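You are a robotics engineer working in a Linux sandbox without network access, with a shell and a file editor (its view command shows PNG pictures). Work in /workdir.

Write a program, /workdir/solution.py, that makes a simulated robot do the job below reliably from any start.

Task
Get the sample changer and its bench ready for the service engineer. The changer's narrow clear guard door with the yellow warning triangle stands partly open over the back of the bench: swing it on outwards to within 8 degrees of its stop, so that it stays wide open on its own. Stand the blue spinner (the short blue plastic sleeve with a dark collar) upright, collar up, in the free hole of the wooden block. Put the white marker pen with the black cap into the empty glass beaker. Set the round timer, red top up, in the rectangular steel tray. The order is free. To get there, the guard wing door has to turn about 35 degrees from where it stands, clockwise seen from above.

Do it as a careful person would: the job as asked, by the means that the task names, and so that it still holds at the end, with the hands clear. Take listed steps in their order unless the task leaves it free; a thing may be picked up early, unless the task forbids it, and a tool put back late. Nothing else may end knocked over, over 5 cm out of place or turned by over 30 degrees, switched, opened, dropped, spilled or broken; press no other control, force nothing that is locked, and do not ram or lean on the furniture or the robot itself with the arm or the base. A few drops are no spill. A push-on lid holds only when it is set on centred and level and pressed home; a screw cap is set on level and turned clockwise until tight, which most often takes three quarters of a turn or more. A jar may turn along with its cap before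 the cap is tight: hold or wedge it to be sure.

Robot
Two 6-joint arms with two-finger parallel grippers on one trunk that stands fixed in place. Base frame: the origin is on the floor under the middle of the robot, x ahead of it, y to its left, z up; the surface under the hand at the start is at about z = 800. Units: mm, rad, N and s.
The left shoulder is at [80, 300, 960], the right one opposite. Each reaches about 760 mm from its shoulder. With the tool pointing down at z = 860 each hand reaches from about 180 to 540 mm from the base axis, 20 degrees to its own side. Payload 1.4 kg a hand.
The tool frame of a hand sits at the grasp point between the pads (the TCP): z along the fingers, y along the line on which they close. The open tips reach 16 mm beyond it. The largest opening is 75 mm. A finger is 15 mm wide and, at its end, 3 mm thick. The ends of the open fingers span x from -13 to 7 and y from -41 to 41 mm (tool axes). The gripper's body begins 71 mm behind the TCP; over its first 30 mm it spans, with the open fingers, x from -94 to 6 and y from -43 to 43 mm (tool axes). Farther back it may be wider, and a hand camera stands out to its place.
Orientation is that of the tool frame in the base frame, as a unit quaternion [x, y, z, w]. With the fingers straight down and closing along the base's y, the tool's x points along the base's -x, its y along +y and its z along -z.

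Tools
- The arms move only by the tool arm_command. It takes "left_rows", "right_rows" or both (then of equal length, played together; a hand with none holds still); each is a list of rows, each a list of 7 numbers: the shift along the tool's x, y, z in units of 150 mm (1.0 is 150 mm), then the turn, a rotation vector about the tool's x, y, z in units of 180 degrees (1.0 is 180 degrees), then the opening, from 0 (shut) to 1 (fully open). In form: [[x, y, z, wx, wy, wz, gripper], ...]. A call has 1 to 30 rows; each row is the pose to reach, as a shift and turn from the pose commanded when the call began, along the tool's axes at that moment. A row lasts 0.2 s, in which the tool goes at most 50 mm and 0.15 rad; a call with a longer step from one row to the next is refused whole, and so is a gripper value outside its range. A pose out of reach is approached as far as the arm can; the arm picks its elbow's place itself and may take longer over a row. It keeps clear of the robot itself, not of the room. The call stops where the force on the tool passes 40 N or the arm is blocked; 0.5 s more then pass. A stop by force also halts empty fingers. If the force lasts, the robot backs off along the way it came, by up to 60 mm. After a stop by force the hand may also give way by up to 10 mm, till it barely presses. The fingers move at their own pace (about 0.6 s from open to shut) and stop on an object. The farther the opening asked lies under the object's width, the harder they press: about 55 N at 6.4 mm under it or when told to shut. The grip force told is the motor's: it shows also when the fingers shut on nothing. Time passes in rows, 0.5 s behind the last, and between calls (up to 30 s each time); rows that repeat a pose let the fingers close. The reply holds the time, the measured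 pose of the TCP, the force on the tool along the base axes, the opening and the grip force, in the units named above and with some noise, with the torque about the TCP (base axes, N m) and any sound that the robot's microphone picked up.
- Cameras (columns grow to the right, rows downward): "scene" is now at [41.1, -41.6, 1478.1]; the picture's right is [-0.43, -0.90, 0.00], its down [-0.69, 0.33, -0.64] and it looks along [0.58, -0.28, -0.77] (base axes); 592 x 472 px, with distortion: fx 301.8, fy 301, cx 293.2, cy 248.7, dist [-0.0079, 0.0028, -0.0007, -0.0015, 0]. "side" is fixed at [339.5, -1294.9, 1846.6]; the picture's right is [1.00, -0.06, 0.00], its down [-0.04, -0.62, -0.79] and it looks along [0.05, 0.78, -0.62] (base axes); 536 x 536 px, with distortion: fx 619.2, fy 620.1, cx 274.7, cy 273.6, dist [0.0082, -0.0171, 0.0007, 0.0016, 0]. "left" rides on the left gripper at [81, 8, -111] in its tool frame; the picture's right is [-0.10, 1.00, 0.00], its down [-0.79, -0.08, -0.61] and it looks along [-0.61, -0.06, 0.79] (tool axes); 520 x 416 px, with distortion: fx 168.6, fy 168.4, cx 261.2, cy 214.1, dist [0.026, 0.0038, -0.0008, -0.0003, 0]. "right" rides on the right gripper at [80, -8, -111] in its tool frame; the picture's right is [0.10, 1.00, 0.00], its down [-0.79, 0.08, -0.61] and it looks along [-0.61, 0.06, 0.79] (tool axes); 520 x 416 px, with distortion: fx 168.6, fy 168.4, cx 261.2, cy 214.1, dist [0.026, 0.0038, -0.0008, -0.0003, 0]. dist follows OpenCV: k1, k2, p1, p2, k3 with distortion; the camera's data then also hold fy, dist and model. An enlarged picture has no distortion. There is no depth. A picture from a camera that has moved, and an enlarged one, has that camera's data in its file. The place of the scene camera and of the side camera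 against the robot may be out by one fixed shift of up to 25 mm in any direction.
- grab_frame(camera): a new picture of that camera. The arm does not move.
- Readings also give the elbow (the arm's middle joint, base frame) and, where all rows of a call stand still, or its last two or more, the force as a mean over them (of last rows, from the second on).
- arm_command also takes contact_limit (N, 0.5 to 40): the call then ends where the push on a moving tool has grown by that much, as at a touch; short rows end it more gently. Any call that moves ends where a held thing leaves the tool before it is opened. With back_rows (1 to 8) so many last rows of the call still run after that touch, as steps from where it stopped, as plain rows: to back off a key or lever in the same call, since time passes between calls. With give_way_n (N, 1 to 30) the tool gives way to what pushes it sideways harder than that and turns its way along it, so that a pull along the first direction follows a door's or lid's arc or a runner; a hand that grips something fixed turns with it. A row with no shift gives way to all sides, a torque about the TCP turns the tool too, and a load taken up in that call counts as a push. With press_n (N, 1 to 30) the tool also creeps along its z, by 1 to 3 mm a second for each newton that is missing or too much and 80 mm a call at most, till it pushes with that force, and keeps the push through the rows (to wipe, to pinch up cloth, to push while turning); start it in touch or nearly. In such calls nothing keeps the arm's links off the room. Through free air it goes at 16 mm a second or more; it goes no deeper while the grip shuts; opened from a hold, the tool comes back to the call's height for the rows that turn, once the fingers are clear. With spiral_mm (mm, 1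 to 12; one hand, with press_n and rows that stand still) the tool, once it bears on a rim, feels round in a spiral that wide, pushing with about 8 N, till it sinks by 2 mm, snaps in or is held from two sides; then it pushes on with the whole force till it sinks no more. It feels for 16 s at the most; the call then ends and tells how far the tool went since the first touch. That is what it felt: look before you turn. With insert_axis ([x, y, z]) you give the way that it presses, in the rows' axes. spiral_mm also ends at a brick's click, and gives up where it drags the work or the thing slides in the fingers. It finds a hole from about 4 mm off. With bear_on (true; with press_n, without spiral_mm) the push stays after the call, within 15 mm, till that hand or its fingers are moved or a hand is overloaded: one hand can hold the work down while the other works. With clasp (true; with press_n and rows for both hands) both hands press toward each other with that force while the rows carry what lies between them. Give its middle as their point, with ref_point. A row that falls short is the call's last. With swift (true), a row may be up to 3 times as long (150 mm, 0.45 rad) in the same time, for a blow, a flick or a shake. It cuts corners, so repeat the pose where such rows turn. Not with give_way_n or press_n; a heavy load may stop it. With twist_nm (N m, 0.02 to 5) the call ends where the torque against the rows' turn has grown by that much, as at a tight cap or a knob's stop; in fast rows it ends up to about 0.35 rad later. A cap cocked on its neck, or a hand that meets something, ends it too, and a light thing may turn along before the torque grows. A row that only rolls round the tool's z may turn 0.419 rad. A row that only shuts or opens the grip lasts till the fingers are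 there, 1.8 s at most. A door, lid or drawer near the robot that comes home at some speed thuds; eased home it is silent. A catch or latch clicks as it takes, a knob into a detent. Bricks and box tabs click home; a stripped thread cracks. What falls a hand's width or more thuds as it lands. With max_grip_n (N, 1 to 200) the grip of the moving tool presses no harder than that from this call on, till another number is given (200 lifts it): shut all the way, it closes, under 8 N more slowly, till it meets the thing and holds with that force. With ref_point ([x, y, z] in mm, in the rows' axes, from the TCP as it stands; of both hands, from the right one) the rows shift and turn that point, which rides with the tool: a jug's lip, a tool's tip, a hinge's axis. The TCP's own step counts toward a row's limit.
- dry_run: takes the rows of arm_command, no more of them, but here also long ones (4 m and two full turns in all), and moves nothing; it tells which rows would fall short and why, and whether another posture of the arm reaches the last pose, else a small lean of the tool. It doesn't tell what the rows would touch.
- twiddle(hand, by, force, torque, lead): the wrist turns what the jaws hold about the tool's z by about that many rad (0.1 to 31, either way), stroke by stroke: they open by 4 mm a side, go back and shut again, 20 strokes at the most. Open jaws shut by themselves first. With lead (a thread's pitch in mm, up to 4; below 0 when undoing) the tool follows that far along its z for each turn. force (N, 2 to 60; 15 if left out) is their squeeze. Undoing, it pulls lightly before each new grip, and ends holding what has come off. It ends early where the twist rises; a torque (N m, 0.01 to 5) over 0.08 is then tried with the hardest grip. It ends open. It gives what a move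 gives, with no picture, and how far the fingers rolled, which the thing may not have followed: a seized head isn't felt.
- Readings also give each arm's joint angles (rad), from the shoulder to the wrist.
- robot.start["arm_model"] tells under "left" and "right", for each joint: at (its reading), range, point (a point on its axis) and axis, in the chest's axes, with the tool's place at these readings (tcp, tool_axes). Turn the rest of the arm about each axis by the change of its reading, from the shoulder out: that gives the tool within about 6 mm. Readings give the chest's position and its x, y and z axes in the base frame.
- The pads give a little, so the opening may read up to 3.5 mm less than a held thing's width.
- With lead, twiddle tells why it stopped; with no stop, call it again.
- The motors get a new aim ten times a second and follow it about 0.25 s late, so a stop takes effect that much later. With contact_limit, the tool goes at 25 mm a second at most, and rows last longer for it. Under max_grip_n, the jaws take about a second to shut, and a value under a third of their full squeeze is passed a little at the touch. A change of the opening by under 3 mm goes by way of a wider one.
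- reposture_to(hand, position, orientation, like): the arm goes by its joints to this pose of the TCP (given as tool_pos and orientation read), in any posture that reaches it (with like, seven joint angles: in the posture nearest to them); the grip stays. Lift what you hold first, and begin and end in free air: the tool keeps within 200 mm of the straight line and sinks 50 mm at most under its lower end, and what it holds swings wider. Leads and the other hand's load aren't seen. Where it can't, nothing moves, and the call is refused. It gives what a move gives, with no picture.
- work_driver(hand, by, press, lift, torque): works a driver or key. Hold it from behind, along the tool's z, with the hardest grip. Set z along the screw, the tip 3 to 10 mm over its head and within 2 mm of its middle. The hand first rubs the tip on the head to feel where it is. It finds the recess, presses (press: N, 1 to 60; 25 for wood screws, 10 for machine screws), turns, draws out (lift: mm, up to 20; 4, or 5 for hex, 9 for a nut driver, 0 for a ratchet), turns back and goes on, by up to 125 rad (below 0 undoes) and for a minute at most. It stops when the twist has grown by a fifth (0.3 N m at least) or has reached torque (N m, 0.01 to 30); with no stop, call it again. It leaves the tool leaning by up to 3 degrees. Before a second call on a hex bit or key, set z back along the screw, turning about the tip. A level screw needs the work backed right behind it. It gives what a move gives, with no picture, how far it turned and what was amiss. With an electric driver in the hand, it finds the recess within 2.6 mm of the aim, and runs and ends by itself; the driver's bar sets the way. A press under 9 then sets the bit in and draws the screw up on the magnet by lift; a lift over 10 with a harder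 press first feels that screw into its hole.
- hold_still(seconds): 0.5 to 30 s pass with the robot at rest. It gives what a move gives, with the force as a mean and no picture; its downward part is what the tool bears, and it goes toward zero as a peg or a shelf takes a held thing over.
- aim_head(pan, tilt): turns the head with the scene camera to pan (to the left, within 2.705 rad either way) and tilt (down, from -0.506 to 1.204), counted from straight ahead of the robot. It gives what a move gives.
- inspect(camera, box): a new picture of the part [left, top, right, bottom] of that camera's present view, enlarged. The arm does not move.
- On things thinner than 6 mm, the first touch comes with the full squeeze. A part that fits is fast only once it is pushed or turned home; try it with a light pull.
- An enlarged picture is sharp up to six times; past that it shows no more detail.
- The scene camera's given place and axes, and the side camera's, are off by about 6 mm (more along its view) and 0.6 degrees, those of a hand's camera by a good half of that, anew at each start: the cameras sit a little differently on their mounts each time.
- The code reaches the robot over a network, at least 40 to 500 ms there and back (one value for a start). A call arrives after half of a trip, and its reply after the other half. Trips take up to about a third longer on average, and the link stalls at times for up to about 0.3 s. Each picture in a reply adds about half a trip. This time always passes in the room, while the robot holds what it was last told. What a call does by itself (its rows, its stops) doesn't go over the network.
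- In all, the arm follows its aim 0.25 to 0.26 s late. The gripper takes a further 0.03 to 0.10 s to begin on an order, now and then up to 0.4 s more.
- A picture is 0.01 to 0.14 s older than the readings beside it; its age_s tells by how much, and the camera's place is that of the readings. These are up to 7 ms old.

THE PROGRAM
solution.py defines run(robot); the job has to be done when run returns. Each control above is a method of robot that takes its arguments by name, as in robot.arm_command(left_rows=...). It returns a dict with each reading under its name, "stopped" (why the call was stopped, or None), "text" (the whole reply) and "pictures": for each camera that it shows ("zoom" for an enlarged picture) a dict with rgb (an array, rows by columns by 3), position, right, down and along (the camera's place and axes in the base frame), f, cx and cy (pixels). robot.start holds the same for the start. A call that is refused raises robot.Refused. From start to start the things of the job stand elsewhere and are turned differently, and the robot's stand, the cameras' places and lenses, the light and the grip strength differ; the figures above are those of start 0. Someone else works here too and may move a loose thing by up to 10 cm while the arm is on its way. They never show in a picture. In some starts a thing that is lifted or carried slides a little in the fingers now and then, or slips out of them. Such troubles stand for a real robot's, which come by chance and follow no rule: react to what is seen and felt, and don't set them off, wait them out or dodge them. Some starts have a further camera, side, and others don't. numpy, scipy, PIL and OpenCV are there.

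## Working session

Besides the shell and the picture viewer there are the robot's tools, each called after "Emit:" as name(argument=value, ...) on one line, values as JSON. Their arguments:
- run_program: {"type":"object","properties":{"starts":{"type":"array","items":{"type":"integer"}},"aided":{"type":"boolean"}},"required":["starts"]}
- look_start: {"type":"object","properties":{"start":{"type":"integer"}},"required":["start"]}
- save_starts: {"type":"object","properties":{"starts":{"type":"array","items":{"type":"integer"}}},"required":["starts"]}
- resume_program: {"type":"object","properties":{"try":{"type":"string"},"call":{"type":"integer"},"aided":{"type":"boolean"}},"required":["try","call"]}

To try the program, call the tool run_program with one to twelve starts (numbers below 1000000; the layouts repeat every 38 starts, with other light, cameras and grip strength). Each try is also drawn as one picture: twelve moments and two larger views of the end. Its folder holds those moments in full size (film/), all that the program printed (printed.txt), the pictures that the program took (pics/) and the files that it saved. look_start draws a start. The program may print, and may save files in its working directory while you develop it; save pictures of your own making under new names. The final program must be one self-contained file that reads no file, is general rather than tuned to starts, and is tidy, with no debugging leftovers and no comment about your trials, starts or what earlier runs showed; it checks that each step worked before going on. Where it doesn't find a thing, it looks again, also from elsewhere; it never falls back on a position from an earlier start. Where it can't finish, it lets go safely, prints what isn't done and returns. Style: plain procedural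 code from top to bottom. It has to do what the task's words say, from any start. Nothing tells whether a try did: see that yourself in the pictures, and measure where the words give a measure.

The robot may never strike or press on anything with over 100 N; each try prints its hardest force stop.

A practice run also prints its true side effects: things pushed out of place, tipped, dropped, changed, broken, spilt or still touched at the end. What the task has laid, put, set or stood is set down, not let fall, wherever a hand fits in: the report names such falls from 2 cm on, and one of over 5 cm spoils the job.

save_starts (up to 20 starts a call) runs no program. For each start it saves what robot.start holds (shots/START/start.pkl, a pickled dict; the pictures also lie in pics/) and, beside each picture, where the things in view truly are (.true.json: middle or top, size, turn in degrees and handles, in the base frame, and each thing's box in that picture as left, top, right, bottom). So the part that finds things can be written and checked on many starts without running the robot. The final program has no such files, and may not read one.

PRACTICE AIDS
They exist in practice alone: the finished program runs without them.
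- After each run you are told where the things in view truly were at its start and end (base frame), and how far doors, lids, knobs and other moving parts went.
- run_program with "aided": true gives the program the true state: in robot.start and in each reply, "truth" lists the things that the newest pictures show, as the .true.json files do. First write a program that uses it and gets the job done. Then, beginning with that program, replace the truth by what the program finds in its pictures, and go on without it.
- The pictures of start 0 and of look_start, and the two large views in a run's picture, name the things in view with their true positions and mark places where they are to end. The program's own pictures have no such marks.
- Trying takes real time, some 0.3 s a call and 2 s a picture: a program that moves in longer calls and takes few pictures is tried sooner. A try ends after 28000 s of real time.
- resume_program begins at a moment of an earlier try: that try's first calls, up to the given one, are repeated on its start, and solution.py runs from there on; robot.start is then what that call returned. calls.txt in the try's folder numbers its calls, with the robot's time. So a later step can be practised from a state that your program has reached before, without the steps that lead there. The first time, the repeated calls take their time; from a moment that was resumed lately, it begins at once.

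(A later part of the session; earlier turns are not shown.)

View /workdir/v/m.png

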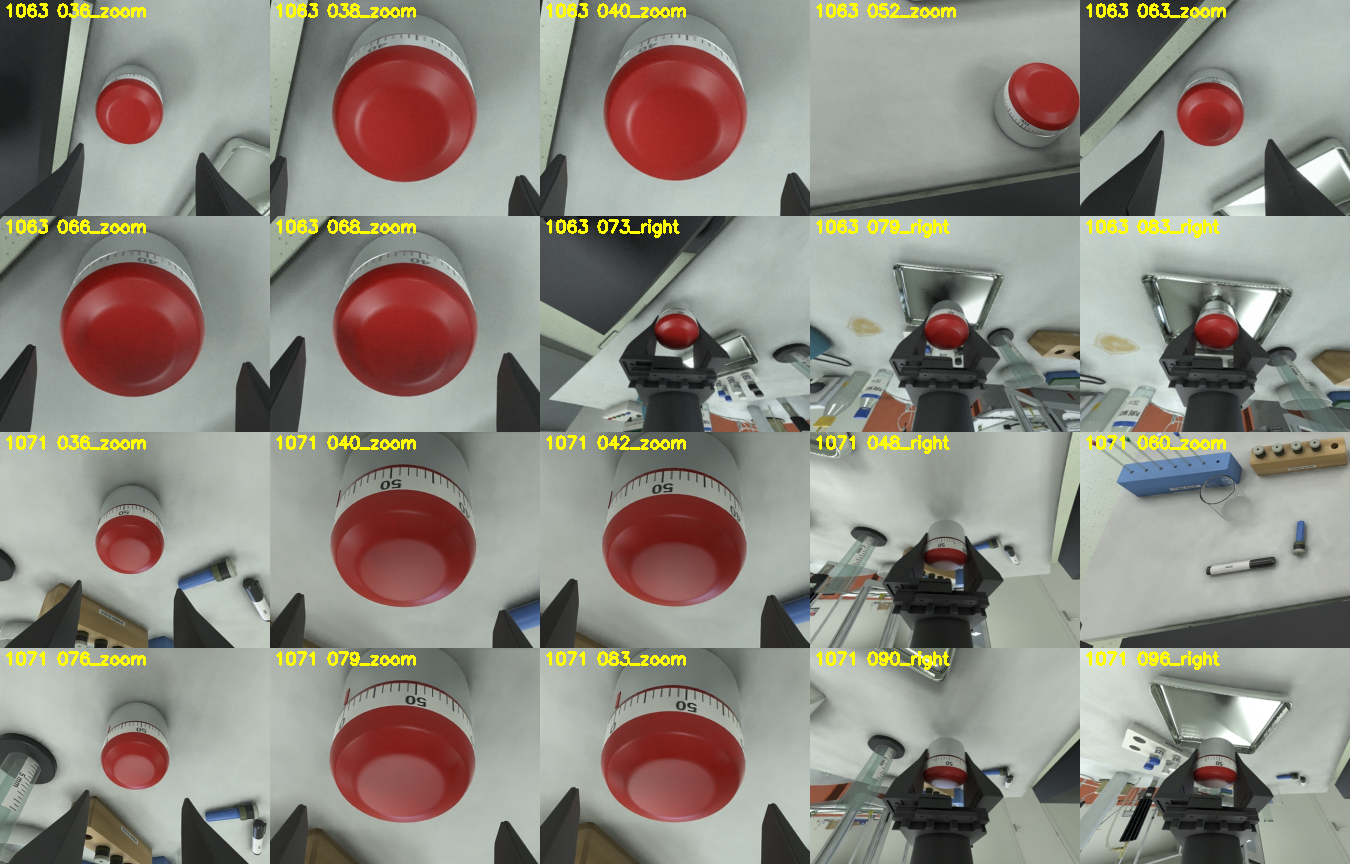

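```bash
cd /workdir; for d in runs/0*; do r=${d:5:3}; if [ $((10#$r)) -lt 38 ]; then a="?"; if [ -f $d/log.txt ]; then if grep -q 'truth \[\|truth spinner\|err \[[^]]*\]$' $d/log.txt; then a=aided; else a=unaided; fi; fi; [ "$a" != aided ] && echo "$d $a calls=$(wc -l < $d/calls.txt) first=$(head -1 $d/calls.txt | cut -c1-40) :: $(tail -1 $d/printed.txt | cut -c1-70)"; fi; done
```

```text
runs/003_start2 ? calls=14 first=1 1.2 s aim_head :: 4.93 times; it has an f, cx and cy of its own {'position': array([  48
runs/004_start2 ? calls=52 first=1 0.1 s dry_run :: [0.342, -0.101, 0.0, 2.169, 0.016, 1.421, -0.091]
runs/005_start2 ? calls=27 first=1 1.4 s arm_command :: front 0.5030694627408716 [ 0.54415677  0.25905881  1.66574978 -0.35454
runs/006_start0 ? calls=36 first=1 1.4 s arm_command :: 
runs/006_start13 ? calls=36 first=1 1.5 s arm_command :: 
runs/006_start28 ? calls=36 first=1 0.8 s arm_command :: 
runs/006_start32 ? calls=36 first=1 1.5 s arm_command :: 
runs/006_start36 ? calls=36 first=1 1.4 s arm_command :: 
runs/006_start7 ? calls=36 first=1 1.5 s arm_command :: 
runs/007_start28 ? calls=13 first=1 0.1 s dry_run :: {'stopped': None, 'text': 'every row is in reach', 'every row is in re
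runs/008_start4 ? calls=34 first=1 0.3 s dry_run :: ......................................................................
runs/009_start4 ? calls=503 first=1 0.3 s dry_run ::                                                                       
runs/010_start15 ? calls=73 first=1 0.2 s dry_run ::                                                                       
runs/010_start18 ? calls=73 first=1 0.3 s dry_run ::                                                                       
runs/010_start20 ? calls=73 first=1 0.2 s dry_run ::                                                                       
runs/010_start25 ? calls=73 first=1 0.3 s dry_run ::                                                                       
runs/010_start31 ? calls=73 first=1 0.2 s dry_run ::                                                                       
runs/010_start34 ? calls=73 first=1 0.2 s dry_run ::                                                                       
runs/010_start4 ? calls=73 first=1 0.2 s dry_run ::                                                                       
runs/010_start9 ? calls=73 first=1 0.3 s dry_run ::                                                                       
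runs/013_start4 ? calls=10 first=1 0.2 s dry_run :: <run_path>.Trouble: the arm fell short
runs/014_start4 ? calls=709 first=1 0.2 s dry_run :: 
runs/016_start7 ? calls=260 first=1 0.1 s dry_run :: 
runs/028_start1026 ? calls=412 first=1 0.1 s dry_run :: All done.
runs/028_start1027 ? calls=308 first=1 0.2 s dry_run :: All done.
runs/028_start1028 ? calls=229 first=1 0.3 s dry_run :: All done.
runs/028_start1029 ? calls=306 first=1 0.1 s dry_run :: All done.
runs/028_start1030 ? calls=270 first=1 0.1 s dry_run :: All done.
runs/028_start1031 ? calls=208 first=1 0.2 s dry_run :: All done.
runs/028_start1032 ? calls=273 first=1 0.2 s dry_run :: All done.
runs/028_start1033 ? calls=226 first=1 0.1 s dry_run :: All done.
runs/028_start1034 ? calls=353 first=1 0.2 s dry_run :: All done.
runs/028_start1035 ? calls=381 first=1 0.2 s dry_run :: All done.
runs/028_start1036 ? calls=279 first=1 0.2 s dry_run :: All done.
runs/028_start1037 ? calls=1391 first=1 0.1 s dry_run :: Not done: timer, spinner, pen
runs/029_start1037 ? calls=100 first=1 0.1 s dry_run :: right joints allow a turn about the tool's z of: [1.047, 0.0]
runs/030_start1037 ? calls=102 first=1 0.1 s dry_run :: right joints allow a turn about the tool's z of: [1.047, -2.967]
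runs/031_start1037 ? calls=103 first=1 0.1 s dry_run :: right joints allow a turn about the tool's z of: [1.047, 0.0]
runs/032_start1037 ? calls=104 first=1 0.1 s dry_run :: right joints allow a turn about the tool's z of: [1.047, 0.0]
runs/033_start1037 unaided calls=323 first=1 0.1 s dry_run :: All done.
runs/034_start1037 unaided calls=112 first=1 0.1 s dry_run :: 
runs/035_start1037 unaided calls=111 first=1 0.1 s dry_run :: 
runs/036_start1037 unaided calls=123 first=1 0.1 s dry_run :: right arm: the arm fell short
runs/037_start1037 unaided calls=113 first=1 0.1 s dry_run :: 
```

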